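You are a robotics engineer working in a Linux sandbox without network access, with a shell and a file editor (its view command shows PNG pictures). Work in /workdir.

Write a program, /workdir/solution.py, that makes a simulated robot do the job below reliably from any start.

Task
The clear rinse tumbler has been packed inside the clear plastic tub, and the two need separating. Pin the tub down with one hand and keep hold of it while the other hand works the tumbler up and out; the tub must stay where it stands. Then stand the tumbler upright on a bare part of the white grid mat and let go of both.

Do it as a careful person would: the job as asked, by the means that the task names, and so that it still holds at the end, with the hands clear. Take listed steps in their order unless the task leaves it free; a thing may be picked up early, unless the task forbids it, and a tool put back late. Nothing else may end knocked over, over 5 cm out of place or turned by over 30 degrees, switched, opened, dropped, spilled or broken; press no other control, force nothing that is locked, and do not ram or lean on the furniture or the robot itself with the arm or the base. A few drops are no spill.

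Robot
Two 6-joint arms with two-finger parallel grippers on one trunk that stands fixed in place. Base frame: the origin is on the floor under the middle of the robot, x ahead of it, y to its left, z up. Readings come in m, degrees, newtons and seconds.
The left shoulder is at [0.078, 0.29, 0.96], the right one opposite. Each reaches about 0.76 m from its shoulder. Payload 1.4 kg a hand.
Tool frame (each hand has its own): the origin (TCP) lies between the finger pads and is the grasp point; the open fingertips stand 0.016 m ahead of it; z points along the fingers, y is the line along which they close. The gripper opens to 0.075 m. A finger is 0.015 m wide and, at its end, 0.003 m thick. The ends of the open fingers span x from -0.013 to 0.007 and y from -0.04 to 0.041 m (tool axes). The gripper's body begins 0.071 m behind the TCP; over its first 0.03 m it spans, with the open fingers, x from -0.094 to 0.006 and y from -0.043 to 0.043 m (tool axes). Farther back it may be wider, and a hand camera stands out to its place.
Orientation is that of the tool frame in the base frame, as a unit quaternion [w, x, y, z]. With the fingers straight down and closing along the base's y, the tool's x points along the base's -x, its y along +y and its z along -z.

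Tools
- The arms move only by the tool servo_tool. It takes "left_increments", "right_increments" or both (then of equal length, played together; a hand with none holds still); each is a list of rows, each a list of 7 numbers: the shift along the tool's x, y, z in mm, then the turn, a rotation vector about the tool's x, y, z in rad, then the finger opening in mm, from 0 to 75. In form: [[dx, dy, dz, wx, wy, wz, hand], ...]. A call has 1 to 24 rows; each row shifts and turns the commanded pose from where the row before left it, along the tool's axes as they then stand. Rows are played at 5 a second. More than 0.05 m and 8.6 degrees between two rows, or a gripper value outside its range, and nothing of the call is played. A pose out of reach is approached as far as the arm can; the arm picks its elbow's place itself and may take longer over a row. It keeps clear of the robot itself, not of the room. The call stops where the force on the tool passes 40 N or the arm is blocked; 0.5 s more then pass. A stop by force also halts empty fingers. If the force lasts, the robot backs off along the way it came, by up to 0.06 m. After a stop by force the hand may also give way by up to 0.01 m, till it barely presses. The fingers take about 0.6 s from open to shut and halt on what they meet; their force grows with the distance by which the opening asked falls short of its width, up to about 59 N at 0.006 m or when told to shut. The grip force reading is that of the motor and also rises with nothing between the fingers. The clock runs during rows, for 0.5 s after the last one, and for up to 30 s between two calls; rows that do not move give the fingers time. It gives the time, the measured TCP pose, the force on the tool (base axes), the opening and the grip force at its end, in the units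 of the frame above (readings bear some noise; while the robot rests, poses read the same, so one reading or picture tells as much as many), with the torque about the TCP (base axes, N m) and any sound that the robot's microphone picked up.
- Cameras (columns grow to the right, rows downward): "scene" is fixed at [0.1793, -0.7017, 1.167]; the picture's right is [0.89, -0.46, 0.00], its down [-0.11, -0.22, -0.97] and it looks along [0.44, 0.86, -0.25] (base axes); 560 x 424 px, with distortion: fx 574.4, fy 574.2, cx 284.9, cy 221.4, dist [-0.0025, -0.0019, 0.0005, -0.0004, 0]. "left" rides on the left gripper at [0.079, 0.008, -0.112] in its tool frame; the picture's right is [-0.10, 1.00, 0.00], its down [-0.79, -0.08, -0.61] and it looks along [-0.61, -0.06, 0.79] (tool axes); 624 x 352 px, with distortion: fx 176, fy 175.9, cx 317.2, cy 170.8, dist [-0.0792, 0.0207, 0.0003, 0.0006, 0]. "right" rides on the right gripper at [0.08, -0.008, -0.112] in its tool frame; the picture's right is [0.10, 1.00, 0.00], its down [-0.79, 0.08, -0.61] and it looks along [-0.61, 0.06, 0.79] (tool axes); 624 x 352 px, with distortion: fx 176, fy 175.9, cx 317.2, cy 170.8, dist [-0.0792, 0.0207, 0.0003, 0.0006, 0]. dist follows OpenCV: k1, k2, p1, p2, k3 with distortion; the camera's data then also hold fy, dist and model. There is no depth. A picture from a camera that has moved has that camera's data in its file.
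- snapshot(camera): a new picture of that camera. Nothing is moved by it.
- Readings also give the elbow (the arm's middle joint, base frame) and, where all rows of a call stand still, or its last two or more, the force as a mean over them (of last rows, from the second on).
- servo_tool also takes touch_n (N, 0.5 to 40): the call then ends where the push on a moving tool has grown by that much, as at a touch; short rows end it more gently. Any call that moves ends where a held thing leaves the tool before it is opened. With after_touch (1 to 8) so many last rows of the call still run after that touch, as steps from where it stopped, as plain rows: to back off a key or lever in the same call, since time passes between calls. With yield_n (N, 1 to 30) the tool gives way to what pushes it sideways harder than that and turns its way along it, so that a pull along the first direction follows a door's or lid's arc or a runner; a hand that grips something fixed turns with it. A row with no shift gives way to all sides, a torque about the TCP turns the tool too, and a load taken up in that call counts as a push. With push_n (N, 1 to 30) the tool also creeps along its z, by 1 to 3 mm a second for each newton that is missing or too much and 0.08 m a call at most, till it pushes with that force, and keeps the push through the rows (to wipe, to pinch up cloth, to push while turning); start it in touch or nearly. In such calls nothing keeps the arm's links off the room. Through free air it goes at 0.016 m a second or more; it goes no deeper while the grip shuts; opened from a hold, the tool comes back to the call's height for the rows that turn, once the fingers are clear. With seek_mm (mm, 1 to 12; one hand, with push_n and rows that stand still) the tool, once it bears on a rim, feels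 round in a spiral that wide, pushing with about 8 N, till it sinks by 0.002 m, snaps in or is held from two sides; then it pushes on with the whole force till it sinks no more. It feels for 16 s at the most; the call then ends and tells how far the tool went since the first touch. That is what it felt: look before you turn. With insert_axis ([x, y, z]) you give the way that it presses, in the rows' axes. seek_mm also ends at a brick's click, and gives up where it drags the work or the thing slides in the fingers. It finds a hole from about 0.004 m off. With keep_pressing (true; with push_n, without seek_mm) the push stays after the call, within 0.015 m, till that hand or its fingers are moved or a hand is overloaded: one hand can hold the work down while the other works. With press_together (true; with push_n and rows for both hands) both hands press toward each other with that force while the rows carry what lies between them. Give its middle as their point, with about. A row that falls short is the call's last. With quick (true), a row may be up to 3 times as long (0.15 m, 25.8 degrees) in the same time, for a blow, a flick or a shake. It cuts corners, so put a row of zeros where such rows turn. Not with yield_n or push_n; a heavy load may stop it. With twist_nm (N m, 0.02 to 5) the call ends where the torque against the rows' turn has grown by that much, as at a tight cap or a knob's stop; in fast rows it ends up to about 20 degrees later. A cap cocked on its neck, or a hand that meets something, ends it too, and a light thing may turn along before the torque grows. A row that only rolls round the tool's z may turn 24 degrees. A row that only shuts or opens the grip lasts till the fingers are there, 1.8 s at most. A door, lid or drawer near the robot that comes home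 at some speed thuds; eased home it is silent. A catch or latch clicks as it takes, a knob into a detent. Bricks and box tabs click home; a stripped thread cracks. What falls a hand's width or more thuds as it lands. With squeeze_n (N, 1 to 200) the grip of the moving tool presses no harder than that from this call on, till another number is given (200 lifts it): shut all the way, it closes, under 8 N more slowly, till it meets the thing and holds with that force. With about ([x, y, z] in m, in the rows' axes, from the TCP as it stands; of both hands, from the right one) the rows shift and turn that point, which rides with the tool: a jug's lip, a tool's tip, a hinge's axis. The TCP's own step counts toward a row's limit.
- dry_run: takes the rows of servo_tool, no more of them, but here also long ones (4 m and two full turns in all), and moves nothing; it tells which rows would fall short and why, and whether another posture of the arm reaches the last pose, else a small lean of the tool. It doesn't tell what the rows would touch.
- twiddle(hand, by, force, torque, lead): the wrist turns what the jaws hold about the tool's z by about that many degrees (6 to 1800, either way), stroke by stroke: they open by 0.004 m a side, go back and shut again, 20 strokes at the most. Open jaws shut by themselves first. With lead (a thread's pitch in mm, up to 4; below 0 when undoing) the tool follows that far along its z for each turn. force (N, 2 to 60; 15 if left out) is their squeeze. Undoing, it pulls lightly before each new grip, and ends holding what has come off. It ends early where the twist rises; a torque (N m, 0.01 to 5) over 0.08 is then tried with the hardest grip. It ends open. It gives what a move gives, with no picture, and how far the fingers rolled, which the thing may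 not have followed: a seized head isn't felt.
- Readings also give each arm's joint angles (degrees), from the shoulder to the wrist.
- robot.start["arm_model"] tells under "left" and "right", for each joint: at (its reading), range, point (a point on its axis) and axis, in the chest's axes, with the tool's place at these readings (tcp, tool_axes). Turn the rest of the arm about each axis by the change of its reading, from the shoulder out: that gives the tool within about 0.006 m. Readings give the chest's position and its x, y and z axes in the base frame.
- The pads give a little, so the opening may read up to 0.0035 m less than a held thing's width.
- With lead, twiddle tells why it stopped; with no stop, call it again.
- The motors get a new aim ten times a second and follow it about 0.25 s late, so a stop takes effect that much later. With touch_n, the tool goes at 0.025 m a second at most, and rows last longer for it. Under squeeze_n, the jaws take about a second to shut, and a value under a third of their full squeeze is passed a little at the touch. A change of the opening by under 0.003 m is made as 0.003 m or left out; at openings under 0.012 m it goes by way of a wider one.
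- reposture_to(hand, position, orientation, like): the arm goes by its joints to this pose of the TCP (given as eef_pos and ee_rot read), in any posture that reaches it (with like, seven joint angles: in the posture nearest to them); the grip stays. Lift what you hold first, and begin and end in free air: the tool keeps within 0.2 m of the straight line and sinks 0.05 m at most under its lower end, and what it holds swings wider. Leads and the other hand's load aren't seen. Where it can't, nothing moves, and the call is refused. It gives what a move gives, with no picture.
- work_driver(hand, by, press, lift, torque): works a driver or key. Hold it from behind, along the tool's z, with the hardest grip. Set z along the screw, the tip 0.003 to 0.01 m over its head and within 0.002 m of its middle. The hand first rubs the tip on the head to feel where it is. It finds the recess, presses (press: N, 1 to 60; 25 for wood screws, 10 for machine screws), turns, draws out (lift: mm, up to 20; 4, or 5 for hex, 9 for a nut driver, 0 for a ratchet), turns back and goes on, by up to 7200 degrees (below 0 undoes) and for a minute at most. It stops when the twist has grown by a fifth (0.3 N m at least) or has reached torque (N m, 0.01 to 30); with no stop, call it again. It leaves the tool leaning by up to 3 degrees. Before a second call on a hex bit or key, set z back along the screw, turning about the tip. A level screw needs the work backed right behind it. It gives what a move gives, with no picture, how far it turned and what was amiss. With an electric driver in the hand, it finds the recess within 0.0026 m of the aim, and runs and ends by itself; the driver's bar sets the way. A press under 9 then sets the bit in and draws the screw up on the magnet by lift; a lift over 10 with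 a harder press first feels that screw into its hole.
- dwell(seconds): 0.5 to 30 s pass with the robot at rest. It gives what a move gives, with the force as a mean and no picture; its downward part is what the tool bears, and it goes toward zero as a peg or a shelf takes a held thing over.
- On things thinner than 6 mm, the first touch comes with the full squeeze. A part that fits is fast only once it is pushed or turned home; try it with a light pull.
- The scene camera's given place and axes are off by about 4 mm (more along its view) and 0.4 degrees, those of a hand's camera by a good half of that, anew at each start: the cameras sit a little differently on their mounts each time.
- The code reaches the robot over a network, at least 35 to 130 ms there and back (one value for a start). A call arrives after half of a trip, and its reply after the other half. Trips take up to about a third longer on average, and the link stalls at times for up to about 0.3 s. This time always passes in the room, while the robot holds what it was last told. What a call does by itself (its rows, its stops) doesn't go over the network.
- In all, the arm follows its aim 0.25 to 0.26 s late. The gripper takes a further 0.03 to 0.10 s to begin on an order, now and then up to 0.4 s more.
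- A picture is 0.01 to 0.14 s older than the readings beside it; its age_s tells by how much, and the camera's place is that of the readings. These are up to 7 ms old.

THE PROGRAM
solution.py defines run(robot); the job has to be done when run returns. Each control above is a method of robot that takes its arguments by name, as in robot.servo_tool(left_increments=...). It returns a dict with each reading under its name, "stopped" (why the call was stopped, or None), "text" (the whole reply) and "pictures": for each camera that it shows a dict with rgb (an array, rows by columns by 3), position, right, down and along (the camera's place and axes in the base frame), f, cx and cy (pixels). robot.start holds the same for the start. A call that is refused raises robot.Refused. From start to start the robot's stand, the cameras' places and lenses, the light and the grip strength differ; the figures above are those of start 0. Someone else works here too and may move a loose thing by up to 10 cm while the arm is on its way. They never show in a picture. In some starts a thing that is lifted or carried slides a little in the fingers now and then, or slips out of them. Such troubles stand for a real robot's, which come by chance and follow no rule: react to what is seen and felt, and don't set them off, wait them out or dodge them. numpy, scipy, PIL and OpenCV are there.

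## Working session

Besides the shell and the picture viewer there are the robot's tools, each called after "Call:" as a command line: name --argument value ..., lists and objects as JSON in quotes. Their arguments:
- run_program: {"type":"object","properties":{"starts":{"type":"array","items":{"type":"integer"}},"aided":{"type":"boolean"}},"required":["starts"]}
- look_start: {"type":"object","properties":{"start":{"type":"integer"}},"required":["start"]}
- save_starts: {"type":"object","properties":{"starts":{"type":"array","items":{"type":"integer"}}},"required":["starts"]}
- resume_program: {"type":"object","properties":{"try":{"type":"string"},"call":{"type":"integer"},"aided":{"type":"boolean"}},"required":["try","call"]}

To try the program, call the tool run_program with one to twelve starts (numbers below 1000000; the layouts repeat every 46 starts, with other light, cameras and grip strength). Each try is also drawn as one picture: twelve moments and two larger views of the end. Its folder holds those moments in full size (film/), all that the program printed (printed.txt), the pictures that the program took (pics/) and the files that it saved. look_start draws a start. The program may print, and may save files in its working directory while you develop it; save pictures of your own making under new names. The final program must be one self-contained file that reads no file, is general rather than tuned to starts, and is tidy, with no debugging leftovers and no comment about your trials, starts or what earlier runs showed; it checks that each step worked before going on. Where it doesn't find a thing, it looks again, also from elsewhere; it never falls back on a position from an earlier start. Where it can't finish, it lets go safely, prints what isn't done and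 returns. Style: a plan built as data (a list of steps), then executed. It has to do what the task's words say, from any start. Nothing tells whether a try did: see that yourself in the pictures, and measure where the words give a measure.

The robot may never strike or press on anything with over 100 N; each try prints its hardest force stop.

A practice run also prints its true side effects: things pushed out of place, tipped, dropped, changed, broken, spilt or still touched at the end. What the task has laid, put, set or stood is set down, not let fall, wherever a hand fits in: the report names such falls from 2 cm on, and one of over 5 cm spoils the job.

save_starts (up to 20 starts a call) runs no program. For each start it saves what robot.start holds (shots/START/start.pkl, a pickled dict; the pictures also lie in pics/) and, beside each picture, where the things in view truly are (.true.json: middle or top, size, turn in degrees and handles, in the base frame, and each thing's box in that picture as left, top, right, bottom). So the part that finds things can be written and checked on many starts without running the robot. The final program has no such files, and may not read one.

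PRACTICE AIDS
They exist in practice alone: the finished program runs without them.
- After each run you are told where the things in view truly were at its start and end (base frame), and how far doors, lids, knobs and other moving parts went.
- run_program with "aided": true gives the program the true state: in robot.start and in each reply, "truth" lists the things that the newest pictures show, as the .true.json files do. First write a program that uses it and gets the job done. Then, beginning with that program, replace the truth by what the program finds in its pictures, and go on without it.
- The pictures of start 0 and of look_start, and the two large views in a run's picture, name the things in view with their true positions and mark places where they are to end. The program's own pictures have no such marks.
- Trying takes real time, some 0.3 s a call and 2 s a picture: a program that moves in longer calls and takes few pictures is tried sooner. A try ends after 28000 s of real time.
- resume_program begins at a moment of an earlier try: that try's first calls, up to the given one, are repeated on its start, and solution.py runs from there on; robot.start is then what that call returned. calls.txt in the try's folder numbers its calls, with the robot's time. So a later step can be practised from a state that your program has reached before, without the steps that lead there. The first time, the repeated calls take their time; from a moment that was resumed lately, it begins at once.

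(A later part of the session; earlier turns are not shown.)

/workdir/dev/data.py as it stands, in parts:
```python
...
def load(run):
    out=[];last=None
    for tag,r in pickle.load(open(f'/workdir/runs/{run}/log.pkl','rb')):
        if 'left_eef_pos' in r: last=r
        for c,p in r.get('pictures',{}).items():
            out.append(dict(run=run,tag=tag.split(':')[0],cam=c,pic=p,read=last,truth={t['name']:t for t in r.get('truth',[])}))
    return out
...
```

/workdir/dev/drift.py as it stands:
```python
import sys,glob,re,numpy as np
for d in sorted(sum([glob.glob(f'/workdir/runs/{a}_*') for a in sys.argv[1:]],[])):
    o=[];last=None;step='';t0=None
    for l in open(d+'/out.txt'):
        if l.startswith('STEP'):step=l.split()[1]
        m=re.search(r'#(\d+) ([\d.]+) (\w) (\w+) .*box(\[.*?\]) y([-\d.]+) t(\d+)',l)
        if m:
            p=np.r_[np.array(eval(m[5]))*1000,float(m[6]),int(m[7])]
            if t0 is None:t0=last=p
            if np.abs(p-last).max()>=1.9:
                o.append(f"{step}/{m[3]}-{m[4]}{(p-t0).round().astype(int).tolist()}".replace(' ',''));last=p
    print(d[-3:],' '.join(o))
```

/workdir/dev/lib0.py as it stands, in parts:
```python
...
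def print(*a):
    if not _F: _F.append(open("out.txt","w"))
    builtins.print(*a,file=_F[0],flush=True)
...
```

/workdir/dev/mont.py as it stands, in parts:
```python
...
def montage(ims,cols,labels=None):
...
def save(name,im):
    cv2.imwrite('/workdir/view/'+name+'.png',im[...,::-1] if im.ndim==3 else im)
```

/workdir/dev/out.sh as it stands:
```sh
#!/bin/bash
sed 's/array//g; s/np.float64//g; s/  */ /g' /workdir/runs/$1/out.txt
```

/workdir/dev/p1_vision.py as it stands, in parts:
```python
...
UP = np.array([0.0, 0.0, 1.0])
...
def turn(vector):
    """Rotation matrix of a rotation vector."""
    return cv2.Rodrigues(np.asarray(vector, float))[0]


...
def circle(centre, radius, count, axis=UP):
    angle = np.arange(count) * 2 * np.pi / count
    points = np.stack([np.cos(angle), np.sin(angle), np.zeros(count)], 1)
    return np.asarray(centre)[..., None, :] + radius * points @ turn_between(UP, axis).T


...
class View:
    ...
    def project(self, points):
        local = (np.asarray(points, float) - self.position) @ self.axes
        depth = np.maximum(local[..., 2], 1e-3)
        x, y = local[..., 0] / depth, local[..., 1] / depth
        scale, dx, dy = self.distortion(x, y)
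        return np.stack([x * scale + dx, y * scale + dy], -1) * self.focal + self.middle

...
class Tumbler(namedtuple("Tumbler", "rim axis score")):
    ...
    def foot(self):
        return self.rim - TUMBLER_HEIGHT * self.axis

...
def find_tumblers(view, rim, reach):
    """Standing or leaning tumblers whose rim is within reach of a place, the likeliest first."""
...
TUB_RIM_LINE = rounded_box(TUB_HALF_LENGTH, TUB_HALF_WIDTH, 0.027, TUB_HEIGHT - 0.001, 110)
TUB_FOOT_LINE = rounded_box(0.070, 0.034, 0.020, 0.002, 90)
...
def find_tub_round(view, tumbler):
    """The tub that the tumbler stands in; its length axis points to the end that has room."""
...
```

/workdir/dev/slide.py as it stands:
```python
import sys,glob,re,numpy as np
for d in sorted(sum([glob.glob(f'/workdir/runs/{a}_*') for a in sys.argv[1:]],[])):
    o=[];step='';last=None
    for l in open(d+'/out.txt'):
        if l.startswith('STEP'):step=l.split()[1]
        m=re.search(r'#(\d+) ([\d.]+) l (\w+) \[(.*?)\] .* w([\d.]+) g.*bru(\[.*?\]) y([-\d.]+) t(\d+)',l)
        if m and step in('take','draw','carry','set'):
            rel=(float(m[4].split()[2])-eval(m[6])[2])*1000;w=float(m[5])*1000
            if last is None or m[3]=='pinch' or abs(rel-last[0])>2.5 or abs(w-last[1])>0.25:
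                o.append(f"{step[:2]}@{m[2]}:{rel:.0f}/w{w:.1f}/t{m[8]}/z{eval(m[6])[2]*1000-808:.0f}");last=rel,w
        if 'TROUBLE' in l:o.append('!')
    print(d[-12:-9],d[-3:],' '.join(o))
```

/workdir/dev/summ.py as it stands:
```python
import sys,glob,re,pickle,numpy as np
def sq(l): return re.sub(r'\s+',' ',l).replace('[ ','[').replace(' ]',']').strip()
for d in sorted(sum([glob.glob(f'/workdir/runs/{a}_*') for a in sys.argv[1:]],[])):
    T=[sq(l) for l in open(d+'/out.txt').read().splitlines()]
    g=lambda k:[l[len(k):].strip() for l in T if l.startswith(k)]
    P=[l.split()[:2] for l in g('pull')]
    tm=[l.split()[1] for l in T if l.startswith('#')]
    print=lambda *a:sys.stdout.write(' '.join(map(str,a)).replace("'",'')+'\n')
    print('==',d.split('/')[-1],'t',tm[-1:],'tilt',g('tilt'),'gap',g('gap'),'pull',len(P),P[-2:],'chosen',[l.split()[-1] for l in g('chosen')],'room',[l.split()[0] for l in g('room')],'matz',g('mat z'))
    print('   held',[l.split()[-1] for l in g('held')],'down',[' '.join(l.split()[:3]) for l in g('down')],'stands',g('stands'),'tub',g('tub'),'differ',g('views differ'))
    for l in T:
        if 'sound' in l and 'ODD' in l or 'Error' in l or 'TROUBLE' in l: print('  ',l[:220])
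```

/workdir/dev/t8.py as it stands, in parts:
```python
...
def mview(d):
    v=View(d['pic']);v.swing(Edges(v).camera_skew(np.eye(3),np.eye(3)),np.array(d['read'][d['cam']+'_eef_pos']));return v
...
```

Call:
run_program --starts '[130,131,132,134,135,136,137,138]' --aided true

```text
start 130: the program ran to its end; ended at 105 s after 61 calls; force stops 0; side effects: none; picture: runs/027_start130/film.png
truly, at the start (base frame, m): box for scraps middle [0.445, -0.03, 0.79], turned 90.0 degrees; brush glass middle [0.445, -0.005, 0.811], turned 90.0 degrees; grid mat middle [0.654, 0.05, 0.761], turned 90.0 degrees; lid middle [0.37, -0.27, 0.773], turned 90.0 degrees; lid of the pale pink ink cube middle [0.603, 0.26, 0.778], turned 102.0 degrees; pale pink ink cube middle [0.603, 0.26, 0.772], turned 102.0 degrees; sealed pack of lily dies middle [0.613, 0.297, 0.762], turned 86.0 degrees
truly, at the end (base frame, m): box for scraps middle [0.448, -0.027, 0.79], turned 89.0 degrees; brush glass middle [0.565, 0.169, 0.808], turned 84.0 degrees; grid mat middle [0.654, 0.05, 0.761], turned 90.0 degrees; lid of the pale pink ink cube middle [0.603, 0.26, 0.778], turned 102.0 degrees; pale pink ink cube middle [0.603, 0.26, 0.772], turned 102.0 degrees; lid middle [0.37, -0.27, 0.773], turned 90.0 degrees; sealed pack of lily dies middle [0.613, 0.297, 0.762], turned 86.0 degrees; oblong acrylic block middle [0.688, 0.152, 0.767], turned 83.0 degrees; solid lily stamp middle [0.655, 0.328, 0.763], turned 22.0 degrees; lid of the blush ink cube middle [0.646, -0.206, 0.776], turned 60.0 degrees; blush ink cube middle [0.646, -0.206, 0.77], turned 60.0 degrees; lily shading stamp middle [0.721, 0.32, 0.775], turned -66.0 degrees; square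 acrylic block middle [0.721, 0.32, 0.768], turned 114.0 degrees; long border stamp middle [0.762, 0.206, 0.765], turned 62.0 degrees; sheet of card with two stamped lilies middle [0.686, -0.004, 0.762], its own corners [[0.824, -0.115, 0.762], [0.827, 0.101, 0.762], [0.548, 0.106, 0.762], [0.544, -0.11, 0.762]], 100% lying open; lid of the clear case of red inks middle [0.689, -0.231, 0.781], turned to -0.0 degrees (shut 0.0, open 150.0)
truly, parts that move: lid of the clear case of red inks turns from 0 (shut) to 150 (open) degrees: -0 at the start, -0 to -0 on the way, -0 at the end; clear door of the stamping platform turns from 0 (shut) to 170 (open) degrees: -0.3 at the start, -0.3 to -0.3 on the way, -0.3 at the end
The tumbler stands on the mat and the tub is where it stood.

start 131: the program ran to its end; ended at 107 s after 61 calls; force stops 0; side effects: none; picture: runs/027_start131/film.png
truly, at the start (base frame, m): box for scraps middle [0.445, -0.03, 0.79], turned 90.0 degrees; brush glass middle [0.445, -0.005, 0.811], turned 90.0 degrees; grid mat middle [0.654, 0.05, 0.761], turned 90.0 degrees; lid middle [0.37, -0.27, 0.773], turned 90.0 degrees; lid of the pale pink ink cube middle [0.603, 0.26, 0.778], turned 102.0 degrees; pale pink ink cube middle [0.603, 0.26, 0.772], turned 102.0 degrees; sealed pack of lily dies middle [0.613, 0.297, 0.762], turned 86.0 degrees
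truly, at the end (base frame, m): box for scraps middle [0.446, -0.028, 0.79], turned 90.0 degrees; brush glass middle [0.567, 0.168, 0.808], turned 87.0 degrees; grid mat middle [0.654, 0.05, 0.761], turned 90.0 degrees; lid of the pale pink ink cube middle [0.603, 0.26, 0.778], turned 102.0 degrees; pale pink ink cube middle [0.603, 0.26, 0.772], turned 102.0 degrees; sealed pack of lily dies middle [0.613, 0.297, 0.762], turned 86.0 degrees; lid middle [0.37, -0.27, 0.773], turned 90.0 degrees; oblong acrylic block middle [0.688, 0.152, 0.767], turned 83.0 degrees; solid lily stamp middle [0.655, 0.328, 0.763], turned 22.0 degrees; lid of the blush ink cube middle [0.646, -0.206, 0.776], turned 60.0 degrees; blush ink cube middle [0.646, -0.206, 0.77], turned 60.0 degrees; lily shading stamp middle [0.721, 0.32, 0.775], turned -66.0 degrees; square acrylic block middle [0.721, 0.32, 0.768], turned 114.0 degrees; long border stamp middle [0.762, 0.206, 0.765], turned 62.0 degrees; bud cluster stamp middle [0.782, 0.193, 0.764], turned 62.0 degrees; short border stamp middle [0.78, 0.162, 0.764], turned 152.0 degrees
truly, parts that move: lid of the clear case of red inks turns from 0 (shut) to 150 (open) degrees: -0 at the start, -0 to -0 on the way, -0 at the end; clear door of the stamping platform turns from 0 (shut) to 170 (open) degrees: -0.3 at the start, -0.3 to -0.3 on the way, -0.3 at the end
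The tumbler stands on the mat and the tub is where it stood.

start 132: the program ran to its end; ended at 110 s after 65 calls; force stops 0; side effects: none; picture: runs/027_start132/film.png
truly, at the start (base frame, m): box for scraps middle [0.445, -0.03, 0.79], turned 90.0 degrees; brush glass middle [0.445, -0.005, 0.811], turned 90.0 degrees; grid mat middle [0.654, 0.05, 0.761], turned 90.0 degrees; lid middle [0.37, -0.27, 0.773], turned 90.0 degrees; lid of the blush ink cube middle [0.646, -0.206, 0.776], turned 60.0 degrees; blush ink cube middle [0.646, -0.206, 0.77], turned 60.0 degrees; bar magnet middle [0.492, -0.461, 0.769], turned 90.0 degrees; lid of the pale pink ink cube middle [0.603, 0.26, 0.778], turned 102.0 degrees
truly, at the end (base frame, m): box for scraps middle [0.433, -0.04, 0.79], turned 97.0 degrees; brush glass middle [0.582, 0.169, 0.808], turned 111.0 degrees; grid mat middle [0.654, 0.05, 0.761], turned 90.0 degrees; lid of the pale pink ink cube middle [0.603, 0.26, 0.778], turned 102.0 degrees; pale pink ink cube middle [0.603, 0.26, 0.772], turned 102.0 degrees; lid middle [0.37, -0.27, 0.773], turned 90.0 degrees; sealed pack of lily dies middle [0.613, 0.297, 0.762], turned 86.0 degrees; oblong acrylic block middle [0.688, 0.152, 0.767], turned 83.0 degrees; solid lily stamp middle [0.655, 0.328, 0.763], turned 22.0 degrees; lily shading stamp middle [0.721, 0.32, 0.775], turned -66.0 degrees; lid of the blush ink cube middle [0.646, -0.206, 0.776], turned 60.0 degrees; square acrylic block middle [0.721, 0.32, 0.768], turned 114.0 degrees; blush ink cube middle [0.646, -0.206, 0.77], turned 60.0 degrees; long border stamp middle [0.762, 0.206, 0.765], turned 62.0 degrees; bud cluster stamp middle [0.782,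 0.193, 0.764], turned 62.0 degrees; short border stamp middle [0.78, 0.162, 0.764], turned 152.0 degrees
truly, parts that move: lid of the clear case of red inks turns from 0 (shut) to 150 (open) degrees: -0 at the start, -0 to -0 on the way, -0 at the end; clear door of the stamping platform turns from 0 (shut) to 170 (open) degrees: -0.3 at the start, -0.3 to -0.3 on the way, -0.3 at the end
The tumbler stands on the mat and the tub is where it stood.

start 134: the program ran to its end; ended at 269 s after 149 calls; force stops 0; side effects: brush glass was dropped, not set down; picture: runs/027_start134/film.png
truly, at the start (base frame, m): box for scraps middle [0.445, -0.03, 0.79], turned 90.0 degrees; brush glass middle [0.445, -0.005, 0.811], turned 90.0 degrees; grid mat middle [0.654, 0.05, 0.761], turned 90.0 degrees; lid middle [0.37, -0.27, 0.773], turned 90.0 degrees; lid of the blush ink cube middle [0.646, -0.206, 0.776], turned 60.0 degrees; blush ink cube middle [0.646, -0.206, 0.77], turned 60.0 degrees; bar magnet middle [0.492, -0.461, 0.769], turned 90.0 degrees; lid of the pale pink ink cube middle [0.603, 0.26, 0.778], turned 102.0 degrees
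truly, at the end (base frame, m): box for scraps middle [0.44, -0.035, 0.79], turned 103.0 degrees; brush glass middle [0.525, 0.045, 0.808], turned 120.0 degrees; grid mat middle [0.654, 0.05, 0.761], turned 90.0 degrees; lid middle [0.37, -0.27, 0.773], turned 90.0 degrees; oblong acrylic block middle [0.688, 0.152, 0.767], turned 83.0 degrees; sheet of card with two stamped lilies middle [0.686, -0.004, 0.762], its own corners [[0.824, -0.114, 0.762], [0.827, 0.101, 0.762], [0.548, 0.106, 0.762], [0.545, -0.11, 0.762]], 100% lying open; lid of the pale pink ink cube middle [0.603, 0.26, 0.778], turned 102.0 degrees; pale pink ink cube middle [0.603, 0.26, 0.772], turned 102.0 degrees; lid of the blush ink cube middle [0.646, -0.206, 0.776], turned 60.0 degrees; blush ink cube middle [0.646, -0.206, 0.77], turned 60.0 degrees; sealed pack of lily dies middle [0.613, 0.297, 0.762], turned 86.0 degrees; short border stamp middle [0.78, 0.162, 0.764], turned 152.0 degrees; long border stamp middle [0.762, 0.206, 0.765], turned 62.0 degrees; bud cluster stamp middle [0.782, 0.193, 0.764], turned 62.0 degrees; lid of the clear case of red inks middle [0.689, -0.231, 0.781], turned to -0.0 degrees (shut 0.0, open 150.0); solid lily stamp middle [0.655, 0.328, 0.763], turned 22.0 degrees
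truly, parts that move: lid of the clear case of red inks turns from 0 (shut) to 150 (open) degrees: -0 at the start, -0 to -0 on the way, -0 at the end; clear door of the stamping platform turns from 0 (shut) to 170 (open) degrees: -0.3 at the start, -0.3 to -0.3 on the way, -0.3 at the end
Could not set it down: nothing was felt under the tumbler.
Could not set it down: nothing was felt under the tumbler.
Could not set it down: nothing was felt under the tumbler.
Could not set it down: nothing was felt under the tumbler.
Could not set it down: nothing was felt under the tumbler.
Could not set it down: nothing was felt under the tumbler.
Could not carry it to the mat: the left hand cannot reach [0.531 0.074 1.024].
Not done: carry it to the mat, set it down, let go of the tumbler, let go of the tub, make sure that the tub is where it stood.

start 135: the program ran to its end; ended at 105 s after 63 calls; force stops 0; side effects: none; picture: runs/027_start135/film.png
truly, at the start (base frame, m): box for scraps middle [0.445, -0.03, 0.79], turned 90.0 degrees; brush glass middle [0.445, -0.005, 0.811], turned 90.0 degrees; grid mat middle [0.654, 0.049, 0.761], turned 90.0 degrees; lid middle [0.37, -0.27, 0.773], turned 90.0 degrees; lid of the pale pink ink cube middle [0.603, 0.26, 0.778], turned 102.0 degrees; pale pink ink cube middle [0.603, 0.26, 0.772], turned 102.0 degrees; sealed pack of lily dies middle [0.613, 0.296, 0.762], turned 86.0 degrees
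truly, at the end (base frame, m): box for scraps middle [0.441, -0.033, 0.79], turned 95.0 degrees; brush glass middle [0.568, 0.169, 0.808], turned 98.0 degrees; grid mat middle [0.654, 0.049, 0.761], turned 90.0 degrees; lid of the pale pink ink cube middle [0.603, 0.26, 0.778], turned 102.0 degrees; pale pink ink cube middle [0.603, 0.26, 0.772], turned 102.0 degrees; lid middle [0.37, -0.27, 0.773], turned 90.0 degrees; sealed pack of lily dies middle [0.613, 0.296, 0.762], turned 86.0 degrees; oblong acrylic block middle [0.688, 0.152, 0.767], turned 82.0 degrees; solid lily stamp middle [0.655, 0.327, 0.763], turned 22.0 degrees; lid of the blush ink cube middle [0.646, -0.207, 0.776], turned 60.0 degrees; lily shading stamp middle [0.722, 0.32, 0.775], turned -66.0 degrees; blush ink cube middle [0.646, -0.207, 0.77], turned 60.0 degrees; square acrylic block middle [0.721, 0.32, 0.768], turned 114.0 degrees; long border stamp middle [0.762, 0.206, 0.765], turned 62.0 degrees; bud cluster stamp middle [0.782, 0.193, 0.764], turned 62.0 degrees; short border stamp middle [0.78, 0.162, 0.764], turned 152.0 degrees
truly, parts that move: lid of the clear case of red inks turns from 0 (shut) to 150 (open) degrees: -0 at the start, -0 to -0 on the way, -0 at the end; clear door of the stamping platform turns from 0 (shut) to 170 (open) degrees: -0.3 at the start, -0.3 to -0.3 on the way, -0.3 at the end
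The tumbler stands on the mat and the tub is where it stood.

start 136: the program ran to its end; ended at 102 s after 59 calls; force stops 0; side effects: none; picture: runs/027_start136/film.png
truly, at the start (base frame, m): box for scraps middle [0.445, -0.03, 0.79], turned 90.0 degrees; brush glass middle [0.445, -0.005, 0.811], turned 90.0 degrees; grid mat middle [0.654, 0.049, 0.761], turned 90.0 degrees; lid middle [0.37, -0.27, 0.773], turned 90.0 degrees
truly, at the end (base frame, m): box for scraps middle [0.443, -0.03, 0.79], turned 92.0 degrees; brush glass middle [0.569, 0.168, 0.808], turned 94.0 degrees; grid mat middle [0.654, 0.049, 0.761], turned 90.0 degrees; lid of the pale pink ink cube middle [0.603, 0.26, 0.778], turned 102.0 degrees; pale pink ink cube middle [0.603, 0.26, 0.772], turned 102.0 degrees; sealed pack of lily dies middle [0.613, 0.296, 0.762], turned 86.0 degrees; lid middle [0.37, -0.27, 0.773], turned 90.0 degrees; oblong acrylic block middle [0.688, 0.152, 0.767], turned 82.0 degrees; solid lily stamp middle [0.655, 0.327, 0.763], turned 22.0 degrees; lid of the blush ink cube middle [0.646, -0.207, 0.776], turned 60.0 degrees; blush ink cube middle [0.646, -0.207, 0.77], turned 60.0 degrees; lily shading stamp middle [0.722, 0.32, 0.775], turned -66.0 degrees; square acrylic block middle [0.721, 0.32, 0.768], turned 114.0 degrees; long border stamp middle [0.762, 0.206, 0.765], turned 62.0 degrees; bud cluster stamp middle [0.782, 0.193, 0.764], turned 62.0 degrees; short border stamp middle [0.78, 0.162, 0.764], turned 152.0 degrees
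truly, parts that move: lid of the clear case of red inks turns from 0 (shut) to 150 (open) degrees: -0 at the start, -0 to -0 on the way, -0 at the end; clear door of the stamping platform turns from 0 (shut) to 170 (open) degrees: -0.3 at the start, -0.3 to -0.3 on the way, -0.3 at the end
The tumbler stands on the mat and the tub is where it stood.

start 137: the program ran to its end; ended at 105 s after 63 calls; force stops 0; side effects: none; picture: runs/027_start137/film.png
truly, at the start (base frame, m): box for scraps middle [0.445, -0.03, 0.79], turned 90.0 degrees; brush glass middle [0.445, -0.005, 0.811], turned 90.0 degrees; grid mat middle [0.654, 0.05, 0.761], turned 90.0 degrees; lid middle [0.37, -0.27, 0.773], turned 90.0 degrees; lid of the pale pink ink cube middle [0.603, 0.26, 0.778], turned 102.0 degrees; pale pink ink cube middle [0.603, 0.26, 0.772], turned 102.0 degrees
truly, at the end (base frame, m): box for scraps middle [0.431, -0.032, 0.79], turned 103.0 degrees; brush glass middle [0.566, 0.165, 0.808], turned 115.0 degrees; grid mat middle [0.654, 0.05, 0.761], turned 90.0 degrees; lid of the pale pink ink cube middle [0.603, 0.26, 0.778], turned 102.0 degrees; pale pink ink cube middle [0.603, 0.26, 0.772], turned 102.0 degrees; sealed pack of lily dies middle [0.613, 0.297, 0.762], turned 86.0 degrees; lid middle [0.37, -0.27, 0.773], turned 90.0 degrees; oblong acrylic block middle [0.688, 0.152, 0.767], turned 83.0 degrees; solid lily stamp middle [0.655, 0.328, 0.763], turned 22.0 degrees; lily shading stamp middle [0.721, 0.32, 0.775], turned -66.0 degrees; square acrylic block middle [0.721, 0.32, 0.768], turned 114.0 degrees; long border stamp middle [0.762, 0.206, 0.765], turned 62.0 degrees; lid of the blush ink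 cube middle [0.646, -0.206, 0.776], turned 60.0 degrees; blush ink cube middle [0.646, -0.206, 0.77], turned 60.0 degrees; bud cluster stamp middle [0.782, 0.193, 0.764], turned 62.0 degrees; short border stamp middle [0.78, 0.162, 0.764], turned 152.0 degrees
truly, parts that move: lid of the clear case of red inks turns from 0 (shut) to 150 (open) degrees: -0 at the start, -0 to -0 on the way, -0 at the end
The tumbler stands on the mat and the tub is where it stood.

start 138: the program ran to its end; ended at 115 s after 68 calls; force stops 0; side effects: brush glass was dropped, not set down; picture: runs/027_start138/film.png
truly, at the start (base frame, m): box for scraps middle [0.495, -0.03, 0.79], turned 90.0 degrees; brush glass middle [0.495, -0.005, 0.811], turned 90.0 degrees; grid mat middle [0.704, 0.049, 0.761], turned 90.0 degrees; lid middle [0.42, -0.27, 0.773], turned 90.0 degrees
truly, at the end (base frame, m): box for scraps middle [0.489, -0.036, 0.79], turned 100.0 degrees; brush glass middle [0.523, 0.077, 0.807], turned 122.0 degrees; grid mat middle [0.704, 0.049, 0.761], turned 90.0 degrees; lid middle [0.42, -0.27, 0.773], turned 90.0 degrees; lid of the pale pink ink cube middle [0.653, 0.26, 0.778], turned 102.0 degrees; pale pink ink cube middle [0.653, 0.26, 0.772], turned 102.0 degrees; lid of the blush ink cube middle [0.696, -0.207, 0.776], turned 60.0 degrees; blush ink cube middle [0.696, -0.207, 0.77], turned 60.0 degrees; oblong acrylic block middle [0.738, 0.152, 0.767], turned 83.0 degrees; sealed pack of lily dies middle [0.663, 0.296, 0.762], turned 86.0 degrees; sheet of card with two stamped lilies middle [0.736, -0.005, 0.762], its own corners [[0.874, -0.115, 0.762], [0.877, 0.101, 0.762], [0.598, 0.105,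 0.762], [0.594, -0.11, 0.762]], 100% lying open; lid of the clear case of red inks middle [0.739, -0.231, 0.781], turned to -0.0 degrees (shut 0.0, open 150.0); clear case of red inks middle [0.731, -0.226, 0.766], turned 60.0 degrees; lid of the vermilion ink cube middle [0.756, -0.241, 0.776], turned 150.0 degrees; solid lily stamp middle [0.705, 0.328, 0.763], turned 22.0 degrees; vermilion ink cube middle [0.756, -0.241, 0.77], turned 150.0 degrees
truly, parts that move: lid of the clear case of red inks turns from 0 (shut) to 150 (open) degrees: -0 at the start, -0 to -0 on the way, -0 at the end; clear door of the stamping platform turns from 0 (shut) to 170 (open) degrees: -0.3 at the start, -0.3 to -0.3 on the way, -0.3 at the end
Could not reach for the tumbler: the tumbler is no longer where it was seen.
Could not carry it to the mat: the left hand cannot reach [0.574 0.116 0.999].
Could not carry it to the mat: the left hand cannot reach [0.574 0.116 0.999].
Could not carry it to the mat: the left hand cannot reach [0.574 0.116 0.999].
Could not carry it to the mat: the left hand cannot reach [0.574 0.116 0.999].
Could not carry it to the mat: the left hand cannot reach [0.574 0.116 0.999].
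Could not carry it to the mat: the left hand cannot reach [0.574 0.116 0.999].
Not done: carry it to the mat, set it down, let go of the tumbler, let go of the tub, make sure that the tub is where it stood.
```

```bash
cd /workdir; python dev/summ.py 027 | cut -c1-330; python dev/slide.py 027; python dev/drift.py 027 | cut -c1-600
```

```text
== 027_start130 t [105.0] tilt [32.0] gap [54, 99] pull 15 [[6.0, 19.6], [6.0, 29.6]] chosen [0.0598] room [0.0586] matz [0.7616 0.7636]
   held [0.51, 0.53, 0.54, 0.51] down [8 3.0 -1.7, 13 6.9 -2.0] stands [[4.5 1.3 -2.5] 3.9] tub [[-3.5 4. 0.] 0.66] differ [[2.9 -2.7 -1.4]]
== 027_start131 t [106.9] tilt [32.0] gap [48, 99] pull 15 [[6.0, 21.0], [6.0, 23.4]] chosen [0.0587] room [0.0495] matz [0.7606 0.7609]
   held [0.46, 0.45, 0.52, 0.51] down [8 3.4 -1.5, 13 6.5 -2.0] stands [[4.5 -2.6 -1.5] 3.5] tub [[-3.5 3. 0.] 0.57] differ [[4.2 -13.7 -2.2]]
== 027_start132 t [109.4] tilt [32.0] gap [54, 99] pull 13 [[7.0, 14.1], [7.0, 26.0]] chosen [0.0611] room [0.0533] matz [0.7724 0.7691]
   held [0.52, 0.21, 0.16, 0.18, 0.26] down [8 -0.3 -8.9, 13 1.1 -13.4, 18 0.8 -17.2, 23 2.9 -17.6, 28 6.3 -18.2] stands [[17.1 -3.6 2.1] 0.0] tub [[-13.5 -7. 0.] 0.72] differ [[-2.4 12.9 -2.8]]
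== 027_start134 t [268.6] tilt [32.0] gap [54, 99] pull 14 [[7.0, 19.1], [7.0, 34.9]] chosen [0.0579] room [0.048, 0.0501, 0.0486, 0.0501, 0.0499, 0.0496, 0.0375] matz [0.7628 0.7617, 0.7626 0.7617, 0.763 0.7617, 0.7625 0.7617, 0.7619 0.7617, 0.7645 0.7617]
   held [0.4, 0.24, 0.25, 0.16, 0.25, 0.23, 0.18, 0.29, 0.26, 0.23, 0.21, 0.21, 0.19, 0.24, 0.23, 0.24, 0.25, 0.26, 0.18, 0.34, 0.3, 0.47] down [8 -0.1 -7.2, 13 -2.0 -15.4, 18 -2.1 -19.2, 23 -1.0 -21.7, 28 0.0 -27.6, 33 0.7 -32.1, 38 2.0 -34.7, 8 0.2 -6.7, 13 0.7 -10.7, 18 0.1 -16.8, 23 -0.4 -21.0, 28 0.8 -25.4, 33 -0.7 -31.4, 3
   TROUBLE set it down nothing was felt under the tumbler
   TROUBLE set it down nothing was felt under the tumbler
   TROUBLE set it down nothing was felt under the tumbler
   TROUBLE set it down nothing was felt under the tumbler
   TROUBLE set it down nothing was felt under the tumbler
   TROUBLE set it down nothing was felt under the tumbler
   TROUBLE carry it to the mat the left hand cannot reach [0.531 0.074 1.024]
== 027_start135 t [105.0] tilt [32.0] gap [54, 72] pull 13 [[7.0, 19.1], [7.0, 35.4]] chosen [0.0598] room [0.055] matz [0.7736 0.7681]
   held [0.38, 0.37, 0.64, 0.66] down [8 2.5 -3.6, 13 3.2 -4.7, 18 5.3 -5.2] stands [[2. -0.7 0.5] 0.0] tub [[-5. 0.5 0.] 0.56] differ [[-0.1 15. -5.1]]
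== 027_start136 t [101.6] tilt [32.0] gap [48, 66] pull 13 [[6.0, 20.7], [6.0, 31.5]] chosen [0.0592] room [0.0541] matz [0.768 0.7642]
   held [0.34, 0.37, 0.46, 0.49] down [8 4.1 -1.7, 13 6.4 -2.1] stands [[4.3 -8.7 2.5] 5.6] tub [[-2.5 1. 0.] 0.62] differ [[-4.1 10.2 -1.7]]
== 027_start137 t [104.5] tilt [32.0] gap [39, 63] pull 13 [[7.0, 14.9], [7.0, 24.1]] chosen [0.0585] room [0.051] matz [0.7721 0.7701]
   held [0.24, 0.27, 0.31, 0.39, 0.56] down [8 2.3 -0.8, 13 4.7 -1.2] stands [[0.8 -3.8 1.5] 0.0] tub [[-4. -0.5 0.] 0.36, [-8.5 -1. 0.] 0.42] differ [[8.8 9.7 -8.7]]
== 027_start138 t [114.9] tilt [32.0, 32.0] gap [63, 99] pull 14 [[8.0, 18.8], [8.0, 24.3]] chosen [0.0585] room [0.015] matz []
   held [0.48, 0.26, 0.3, 0.25, 0.39] down [] stands [] tub [] differ [[-9.9 -8.1 10.8]]
   TROUBLE reach for the tumbler the tumbler is no longer where it was seen
   TROUBLE carry it to the mat the left hand cannot reach [0.574 0.116 0.999]
   TROUBLE carry it to the mat the left hand cannot reach [0.574 0.116 0.999]
   TROUBLE carry it to the mat the left hand cannot reach [0.574 0.116 0.999]
   TROUBLE carry it to the mat the left hand cannot reach [0.574 0.116 0.999]
   TROUBLE carry it to the mat the left hand cannot reach [0.574 0.116 0.999]
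   TROUBLE carry it to the mat the left hand cannot reach [0.574 0.116 0.999]
027 130 ta@29.7:27/w5.5/t3/z6 dr@52.7:30/w5.3/t3/z12
027 131 ta@30.5:27/w5.6/t3/z5
027 132 ta@31.6:38/w7.7/t3/z8 dr@35.3:40/w6.8/t2/z9 dr@38.3:41/w6.2/t1/z10 dr@41.3:41/w5.9/t1/z11 ca@78.0:40/w5.6/t2/z95 ca@80.9:42/w5.3/t7/z95
027 134 ta@31.9:28/w8.7/t2/z6 dr@35.7:30/w5.1/t1/z8 ca@83.0:27/w5.0/t4/z118 ! ! ! ! ! se@230.4:24/w5.0/t9/z55 ! ! ca@246.7:33/w5.0/t5/z119 ca@261.0:100/w26.0/t1/z0
027 135 ta@33.1:35/w6.6/t2/z5 dr@36.7:37/w5.9/t1/z7 ca@76.5:43/w4.7/t4/z77
027 136 ta@31.3:31/w5.7/t3/z5 dr@71.5:34/w5.3/t3/z76
027 137 ta@29.6:38/w7.8/t1/z5 dr@33.2:40/w6.1/t1/z7 dr@36.3:40/w5.4/t1/z9 ca@76.8:40/w5.1/t6/z97
027 138 ! ta@49.6:24/w9.6/t4/z7 dr@53.2:26/w6.3/t1/z9 dr@56.4:26/w5.6/t1/z10 ca@98.4:29/w5.6/t2/z110 ca@101.8:15/w5.6/t13/z150 ! ! ! ! ! ! ca@107.1:166/w26.3/t2/z-1
130 pin/r-pinch[0,2,0,0,0] take/l-pinch[4,4,0,-3,0] draw/l-move[3,3,0,-1,0]
131 take/l-pinch[2,1,0,-1,0]
132 pin/r-pinch[-10,-5,0,6,0] take/l-pinch[-11,-6,0,8,0] draw/l-move[-13,-7,0,9,0] draw/l-move[-11,-8,0,8,0] let/r-move[-12,-10,0,7,0]
134 pin/r-pinch[-15,2,0,12,0] take/l-pinch[-17,-4,0,18,0] draw/l-move[-17,-6,1,20,0] draw/l-move[-16,-6,1,18,1] draw/l-move[-14,-5,1,17,1] draw/l-move[-12,-5,2,15,1] carry/l-move[-10,-5,1,15,1] set/l-move[-8,-5,1,14,1] carry/l-move[-6,-5,0,14,0]
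135 pin/r-pinch[-5,-2,0,4,0] take/l-pinch[-6,-4,0,7,0] draw/l-move[-4,-4,0,6,0]
136 pin/r-pinch[-2,0,0,2,0]
137 pin/r-pinch[-16,1,0,12,0] take/l-pinch[-17,-1,0,14,0] draw/l-move[-19,-2,1,16,0] draw/l-move[-17,-2,1,15,1] draw/l-move[-15,-2,1,14,1]
138 pin/r-pinch[-7,-1,0,8,0] draw/l-move[-10,-4,0,11,0] draw/l-move[-9,-5,2,11,1] draw/l-move[-7,-5,2,10,2] carry/r-move[-7,-6,1,10,0]
```

```bash
cd /workdir; python dev/drift.py 026 | cut -c1-300; for r in 026_start131 026_start132 026_start128 026_start129 027_start131 027_start132 027_start134 027_start137; do echo $r; dev/out.sh $r | sed -n '/STEP pin/,/STEP draw/p' | grep -E 'sight|pinch|skew' | cut -c1-200; done; git -C /workdir log --oneline 2>/dev/null | head -3; grep -n "ahead" runs/026_start131/*.py | head
```

```text
125 
127 pin/r-pinch[10,-1,0,-9,0] draw/l-move[9,-2,1,-7,1]
128 pin/r-pinch[2,-4,0,-2,0] take/l-pinch[4,-3,0,-3,0] draw/l-move[2,-3,0,-1,0] let/l-move[2,-5,0,0,0]
129 pin/r-pinch[0,-2,0,0,0]
130 pin/r-pinch[5,3,0,-4,0] take/l-pinch[8,3,0,-6,0] draw/l-move[8,2,0,-4,0] draw/l-move[6,2,0,-3,0]
131 pin/r-pinch[4,1,0,-3,0] take/l-pinch[7,1,0,-7,0] draw/l-move[6,1,0,-5,0] carry/l-move[10,4,0,-5,0]
132 pin/r-pinch[0,-4,0,0,0] carry/l-move[2,-5,0,0,0]
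133 pin/r-pinch[0,-2,0,0,0] take/l-pinch[3,0,0,-3,0] draw/l-move[2,0,0,-1,0]
026_start131
 look right skew [ 1.5 -4.4 -3.5]
 sight [ 0.4521 -0.013 0.8503] [-0. 0.] 0.73 [ 0.4467 -0.0396 0.7533] [-0.084 -0.996] 0.61
 #19 27.6 r pinch [ 0.4379 -0.1123 0.8035] F[0.2, 0.2, 2.6] w0.0059 g47.2 bru[0.45, -0.004, 0.812] y87.0 t0 box[0.449, -0.029, 0.79] y87.0 t0
 #21 31.0 l pinch [0.4511 0.0414 0.8364] F[0.6, -0.7, -0.2] w0.0053 g53.1 bru[0.455, -0.001, 0.813] y83.0 t5 box[0.452, -0.029, 0.79] y83.0 t0
 look left skew [-0.8 -2.7 3.4]
026_start132
 look right skew [-2.6 2.6 2. ]
 sight [ 0.4395 -0.0023 0.8619] [-0. 0.] 0.85 [ 0.4387 -0.0288 0.7649] [-0.007 -1. ] 0.8
 #21 29.0 r pinch [ 0.4363 -0.102 0.8152] F[-2.5, -1.1, 1.7] w0.0062 g52.7 bru[0.445, -0.009, 0.812] y90.0 t0 box[0.445, -0.034, 0.79] y90.0 t0
 #23 32.8 l pinch [0.439 0.0212 0.8513] F[0.3, -1.1, 4.1] w0.0059 g57.7 bru[0.446, -0.007, 0.814] y89.0 t4 box[0.446, -0.034, 0.79] y90.0 t0
 look left skew [2.5 1.1 2.8]
 #53 91.4 l pinch [0.4627 0.1322 0.8443] F[-0.4, 0.1, 1.3] w0.005 g58.2 bru[0.464, 0.1, 0.807] y101.0 t3 box[0.447, -0.035, 0.79] y90.0 t0
 look left skew [0.9 2. 1.9]
026_start128
 look right skew [-0.3 5.2 -0.3]
 sight [0.4446 0.0013 0.856 ] [-0. 0.] 0.76 [ 0.443 -0.0247 0.759 ] [-0.004 -1. ] 0.74
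 #19 26.3 r pinch [ 0.4395 -0.0983 0.8104] F[-4.1, -2.1, 0.8] w0.0068 g44.6 bru[0.448, -0.009, 0.812] y88.0 t0 box[0.447, -0.034, 0.79] y88.0 t0
 #21 29.6 l pinch [0.4438 0.0282 0.8477] F[-0.1, 0.6, 1.7] w0.0055 g50.9 bru[0.451, -0.005, 0.813] y86.0 t5 box[0.449, -0.033, 0.79] y87.0 t0
 look left skew [ 2.3 -0.7 -0.3]
026_start129
 look right skew [-3.1 2.3 2.3]
 sight [0.4428 0.0009 0.8615] [-0. -0.] 0.84 [ 0.4412 -0.0259 0.7645] [-0. -1.] 0.75
 #21 28.2 r pinch [ 0.4372 -0.1016 0.8125] F[-1.4, -0.1, 1.1] w0.0062 g52.0 bru[0.445, -0.006, 0.812] y90.0 t0 box[0.445, -0.032, 0.79] y90.0 t0
 #23 31.8 l pinch [0.4394 0.0233 0.8518] F[-0.1, -1.4, 3.3] w0.006 g55.1 bru[0.446, -0.004, 0.813] y90.0 t4 box[0.446, -0.032, 0.79] y90.0 t0
 look left skew [3.7 1.7 0.6]
027_start131
 look right skew [ 2.3 -4.4 -2.7]
 sight [ 0.4508 -0.0127 0.8517] [-0. -0.] 0.75 [ 0.4497 -0.0387 0.7547] [-0.003 -1. ] 0.63
 #19 27.1 r pinch [ 0.4383 -0.1128 0.8032] F[1.1, 0.4, 2.3] w0.0059 g47.9 bru[0.445, -0.004, 0.812] y90.0 t0 box[0.445, -0.029, 0.791] y90.0 t0
 #21 30.5 l pinch [0.4461 0.041 0.8402] F[1.1, -1.3, 3.3] w0.0056 g52.7 bru[0.448, -0.002, 0.813] y88.0 t3 box[0.447, -0.029, 0.79] y89.0 t0
 look left skew [-1.5 -2.7 2.6]
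027_start132
 look right skew [-2.5 2.6 2.1]
 sight [ 0.4394 -0.0021 0.8623] [-0. -0.] 0.89 [ 0.4375 -0.0286 0.7653] [-0.004 -1. ] 0.81
 #20 28.0 r pinch [ 0.4261 -0.1009 0.8134] F[2.6, 0.6, 1.3] w0.0087 g41.5 bru[0.432, -0.008, 0.814] y96.0 t3 box[0.435, -0.035, 0.79] y96.0 t0
 #22 31.6 l pinch [0.4343 0.018 0.854 ] F[5.0, -4.1, 4.6] w0.0077 g45.9 bru[0.43, -0.009, 0.816] y98.0 t3 box[0.434, -0.036, 0.79] y98.0 t0
 look left skew [1.3 1.1 1.8]
027_start134
 look right skew [-0.4 -1.6 -1.2]
 sight [ 0.4416 -0.0056 0.8578] [-0. -0.] 0.81 [ 0.4375 -0.032 0.7608] [-0.061 -0.998] 0.63
 #20 28.5 r pinch [ 0.4238 -0.1051 0.8079] F[2.8, 0.6, 2.1] w0.0114 g43.1 bru[0.425, -0.004, 0.812] y102.0 t0 box[0.43, -0.028, 0.79] y102.0 t0
 #22 31.9 l pinch [0.4307 0.0298 0.8419] F[-2.1, 0.2, 4.5] w0.0087 g54.8 bru[0.42, -0.009, 0.814] y109.0 t2 box[0.428, -0.034, 0.79] y108.0 t0
 look left skew [ 0.5 -1.6 2. ]
027_start137
 look right skew [ 2. 1. -2.1]
 sight [ 0.445 -0.0043 0.8551] [-0. -0.] 0.81 [ 0.4407 -0.0299 0.7581] [-0.058 -0.998] 0.61
 #19 26.3 r pinch [ 0.4242 -0.1027 0.8074] F[-1.7, -0.9, 2.2] w0.0112 g43.2 bru[0.424, -0.005, 0.812] y102.0 t0 box[0.429, -0.029, 0.79] y102.0 t0
 #21 29.6 l pinch [0.4256 0.0217 0.8505] F[0.0, -1.0, 5.3] w0.0078 g52.5 bru[0.421, -0.007, 0.813] y105.0 t1 box[0.428, -0.031, 0.79] y104.0 t0
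 look left skew [2.3 1.1 1.8]
```

```bash
cd /workdir; cat dev/t8.py | head -60; cat dev/data.py | head -40; for d in runs/02[0-7]_*; do echo -n "$(basename $d) "; dev/out.sh $(basename $d) | sed -n '/STEP pin/,/STEP take/p' | head -12| python -c "
import sys,re
s=None
for l in sys.stdin:
    if l.startswith(' sight'): s=[[float(x) for x in m.split()] for m in re.findall(r'\[(.*?)\]',l)];sc=l.split()[-1]
    if 'pinch' in l and s:
        p=[float(x) for x in re.search(r'\[(.*?)\]',l)[1].split()];w=re.search(r' w([\d.]+)',l)[1];y=re.findall(r'box.*y([\d.]+)',l)
        print('score',sc,'estyaw %.1f'%(57.3*s[3][0]),'end-tum %.1f'%(1000*(s[2][0]+.076*s[3][0]-s[0][0])),'tcp-tum %.1f'%(1000*(p[0]-s[0][0])),'w',w,'yaw',y,end='');break
print()"; done
```

```text
import sys,time;sys.path.insert(0,'/workdir/dev')
from p1_vision import *;from data import *;from mont import *
import p1_vision as V
np.set_printoptions(precision=1,suppress=True,linewidth=200,sign=' ')
def mview(d):
    v=View(d['pic']);v.swing(Edges(v).camera_skew(np.eye(3),np.eye(3)),np.array(d['read'][d['cam']+'_eef_pos']));return v
def matim(m,pl):
    g=np.clip((m.tone-np.median(m.tone[m.grid]) if m.grid.any() else m.tone-5)*300+170,0,255)
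    im=np.dstack([g]*3);im[~m.grid]*=[1,.6,.6];im[m.grid&~m.bare]*=[.5,.5,1];im=im.astype(np.uint8)
    if pl is not None:
        i=np.round((pl[:2]-m.points[0,0,:2])/m.STEP).astype(int);cv2.circle(im,(int(i[1]),int(i[0])),int(0.035/m.STEP),(0,200,0),1)
    return im[::-1,::-1]
if __name__=='__main__':
  ims=[];lab=[];FR=[]
  for run in runs('007*'):
    D=load(run);g=np.array(D[0]['truth']['brush glass']['centre']);g[2]=0.857;t=np.array(D[0]['truth']['box for scraps']['centre']);o=''
    for d in D:
        if d['cam']=='scene' or d['tag']=='start':continue
        v=mview(d)
        if d['cam']=='left' and d['tag'] in('survey','mat'):
            t0=time.time();c=np.array([0.58,0.1,0.762]) if d['tag']=='survey' else np.array([t[0]+0.13,t[1]+0.2,0.762]);m=Mat(v,c,0.25 if d['tag']=='survey' else 0.15)
            pl=next(m.places(g,0.03),None);ims.append(cv2.resize(matim(m,pl),(250,250),interpolation=cv2.INTER_AREA));lab.append(run[-3:])
            o+=f" {d['tag']} z{m.z*1000-762:.0f} "+(f"{np.round((pl-t)[:2]*1000)} room {m.room_at(pl)*1000:.0f}" if pl is not None else 'none')+f' {time.time()-t0:.1f}s'
        if d['tag']=='mat':continue
        fs=find_tumblers(v,g,0.25)
        if not fs: o+=f' NONE {d["cam"]} {d["tag"]}';continue
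        f=fs[0];tb=find_tub_round(v,f);l=fit_tumbler(v,f.rim,may_lean=True)
        if d['tag'] in('survey','hi'):o+=f' [{f.score:.2f} {tb.score:.2f} z{f.rim[2]*1000-857:.0f}]'
        P,N,W=trace_ring(v,smooth(v.tone,0.7),circle(f.rim-0.082*UP,0.032,96),3)
        FR.append((d['cam'],d['tag'],v,f.rim,P,N,W,np.degrees(l.axis[:2]),(l.rim-f.rim)*1000))
    print(run[-3:],o)
  for sel in [('left',),('right',),('left','right')]:
    r=least_squares(lambda x:np.concatenate([((v.project(circle(rim-x[0]*UP,x[1],96))-P)*N).sum(1)*W for c,t,v,rim,P,N,W,_,_ in FR if c in sel]),[0.082,0.032],loss='cauchy',f_scale=0.5,x_scale=1e-3).x;print(sel,r*1000)
  for k in sorted({f[:2] for f in FR}): a=np.array([np.r_[f[7],f[8]] for f in FR if f[:2]==k]);print(k,a.mean(0),a.std(0))
  save('m',montage(ims,7,lab))
import pickle,glob,numpy as np
def load(run):
    out=[];last=None
    for tag,r in pickle.load(open(f'/workdir/runs/{run}/log.pkl','rb')):
        if 'left_eef_pos' in r: last=r
        for c,p in r.get('pictures',{}).items():
            out.append(dict(run=run,tag=tag.split(':')[0],cam=c,pic=p,read=last,truth={t['name']:t for t in r.get('truth',[])}))
    return out
def runs(pat): return sorted(p.split('/')[-1] for p in glob.glob('/workdir/runs/'+pat))
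020_start116 score 0.74 estyaw -0.4 end-tum -2.0 tcp-tum -5.0 w 0.0063 yaw ['90.0']
020_start117 
020_start118 score 0.81 estyaw 0.7 end-tum 0.2 tcp-tum -2.7 w 0.0062 yaw ['90.0']
020_start119 
020_start120 score 0.69 estyaw 0.3 end-tum -0.9 tcp-tum -3.9 w 0.0062 yaw ['91.0']
020_start121 score 0.85 estyaw -0.2 end-tum -2.1 tcp-tum -4.4 w 0.006 yaw ['90.0']
021_start119 
022_start116 
023_start116 
024_start116 
025_start117 score 0.78 estyaw -0.2 end-tum -1.6 tcp-tum -5.9 w 0.0084 yaw []
025_start119 score 0.74 estyaw -0.7 end-tum -2.6 tcp-tum -6.2 w 0.0067 yaw []
025_start122 score 0.7 estyaw -0.9 end-tum -3.4 tcp-tum -7.2 w 0.0059 yaw []
025_start123 score 0.63 estyaw -4.0 end-tum -9.6 tcp-tum -13.5 w 0.0076 yaw []
025_start124 score 0.72 estyaw 0.3 end-tum -0.6 tcp-tum -5.0 w 0.0065 yaw []
025_start125 score 0.72 estyaw -1.7 end-tum -5.1 tcp-tum -7.8 w 0.008 yaw []
025_start126 score 0.76 estyaw -1.1 end-tum -2.5 tcp-tum -5.8 w 0.0062 yaw []
025_start127 score 0.68 estyaw -0.6 end-tum -3.3 tcp-tum -6.9 w 0.0088 yaw []
026_start125 score 0.75 estyaw -1.4 end-tum -4.3 tcp-tum -7.2 w 0.0065 yaw ['90.0']
026_start127 score 0.66 estyaw -0.4 end-tum -1.6 tcp-tum -6.4 w 0.0101 yaw ['81.0']
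026_start128 score 0.74 estyaw -0.2 end-tum -1.9 tcp-tum -5.1 w 0.0068 yaw ['88.0']
026_start129 score 0.75 estyaw -0.0 end-tum -1.6 tcp-tum -5.6 w 0.0062 yaw ['90.0']
026_start130 score 0.72 estyaw -0.9 end-tum -3.4 tcp-tum -6.7 w 0.007 yaw ['86.0']
026_start131 score 0.61 estyaw -4.8 end-tum -11.8 tcp-tum -14.2 w 0.0059 yaw ['87.0']
026_start132 score 0.8 estyaw -0.4 end-tum -1.3 tcp-tum -3.2 w 0.0062 yaw ['90.0']
026_start133 score 0.64 estyaw -0.6 end-tum -3.4 tcp-tum -6.2 w 0.0061 yaw ['90.0']
027_start130 score 0.58 estyaw 0.2 end-tum 3.5 tcp-tum -8.3 w 0.0064 yaw ['90.0']
027_start131 score 0.63 estyaw -0.2 end-tum -1.3 tcp-tum -12.5 w 0.0059 yaw ['90.0']
027_start132 score 0.81 estyaw -0.2 end-tum -2.2 tcp-tum -13.3 w 0.0087 yaw ['96.0']
027_start134 score 0.63 estyaw -3.5 end-tum -8.7 tcp-tum -17.8 w 0.0114 yaw ['102.0']
027_start135 score 0.74 estyaw -1.1 end-tum -3.8 tcp-tum -14.3 w 0.0082 yaw ['94.0']
027_start136 score 0.74 estyaw 0.3 end-tum -1.0 tcp-tum -12.1 w 0.0067 yaw ['92.0']
027_start137 score 0.61 estyaw -3.3 end-tum -8.7 tcp-tum -20.8 w 0.0112 yaw ['102.0']
027_start138 
```

```bash
cd /workdir/dev; cat mont.py; cat > t26.py <<'EOF'
import sys;sys.path.insert(0,'/workdir/dev')
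from t8 import *
ims=[]
for run in ['027_start134','027_start137','027_start132','027_start130']:
    d=[d for d in load(run) if d['tag'].startswith('pin')][0]
    v=mview(d);f=find_tumblers(v,np.array(d['truth']['brush glass']['centre'])+[0,0,0.046],0.04)[0];tb=find_tub_round(v,f)
    print(run,tb,f.rim*1000)
    c=v.project(tb.foot+[0,0,0.04]);K=5
    x0,y0=int(c[0])-85,int(c[1])-60
    im=np.clip((v.rgb[y0:y0+115,x0:x0+170].astype(float)-np.percentile(v.grey[y0:y0+115,x0:x0+170],12))*2.2+40,0,255).astype(np.uint8)
    im=cv2.resize(im,None,fx=K,fy=K,interpolation=cv2.INTER_CUBIC)
    for foot,ax,col in((tb.foot,tb.length_axis,(255,0,0)),(np.r_[f.rim[:2]-[0,0.025],tb.foot[2]],np.array([0,-1.,0]),(0,0,255))):
        R=turn(UP*np.arctan2(ax[1],ax[0]))
        for line in(TUB_RIM_LINE,TUB_FOOT_LINE):
            for q in v.project(foot+line[::2]@R.T):cv2.circle(im,(int((q[0]-x0+.5)*K),int((q[1]-y0+.5)*K)),1,col,-1)
    ims.append(im)
save('m',montage(ims,2))
EOF
python t26.py; ls ../view
```

```text
import sys,pickle,numpy as np,cv2
def montage(ims,cols,labels=None):
    h=max(i.shape[0] for i in ims);w=max(i.shape[1] for i in ims)
    rows=(len(ims)+cols-1)//cols
    M=np.zeros((rows*h,cols*w,3),np.uint8)
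    for k,i in enumerate(ims):
        if i.ndim==2: i=np.dstack([i]*3)
        i=np.ascontiguousarray(i)
        if labels is not None:
            i=i.copy();cv2.putText(i,str(labels[k]),(4,16),0,0.55,(255,255,0),2)
        M[(k//cols)*h:(k//cols)*h+i.shape[0],(k%cols)*w:(k%cols)*w+i.shape[1]]=i
    return M
def save(name,im):
    cv2.imwrite('/workdir/view/'+name+'.png',im[...,::-1] if im.ndim==3 else im)
027_start134 Tub(foot=array([ 0.4, -0. ,  0.8]), length_axis=array([-0.1, -1. ,  0. ]), score=0.6256950497627258) [442.   -5.7 857.8]
027_start137 Tub(foot=array([ 0.4, -0. ,  0.8]), length_axis=array([-0.1, -1. ,  0. ]), score=0.6093264222145081) [445.   -4.3 855.1]
027_start132 Tub(foot=array([ 0.4, -0. ,  0.8]), length_axis=array([-0., -1.,  0.]), score=0.8103726506233215) [439.4  -2.1 862.3]
027_start130 Tub(foot=array([ 0.4, -0. ,  0.8]), length_axis=array([ 0., -1.,  0.]), score=0.5825549364089966) [446.   -3.3 854.7]
m.png
```

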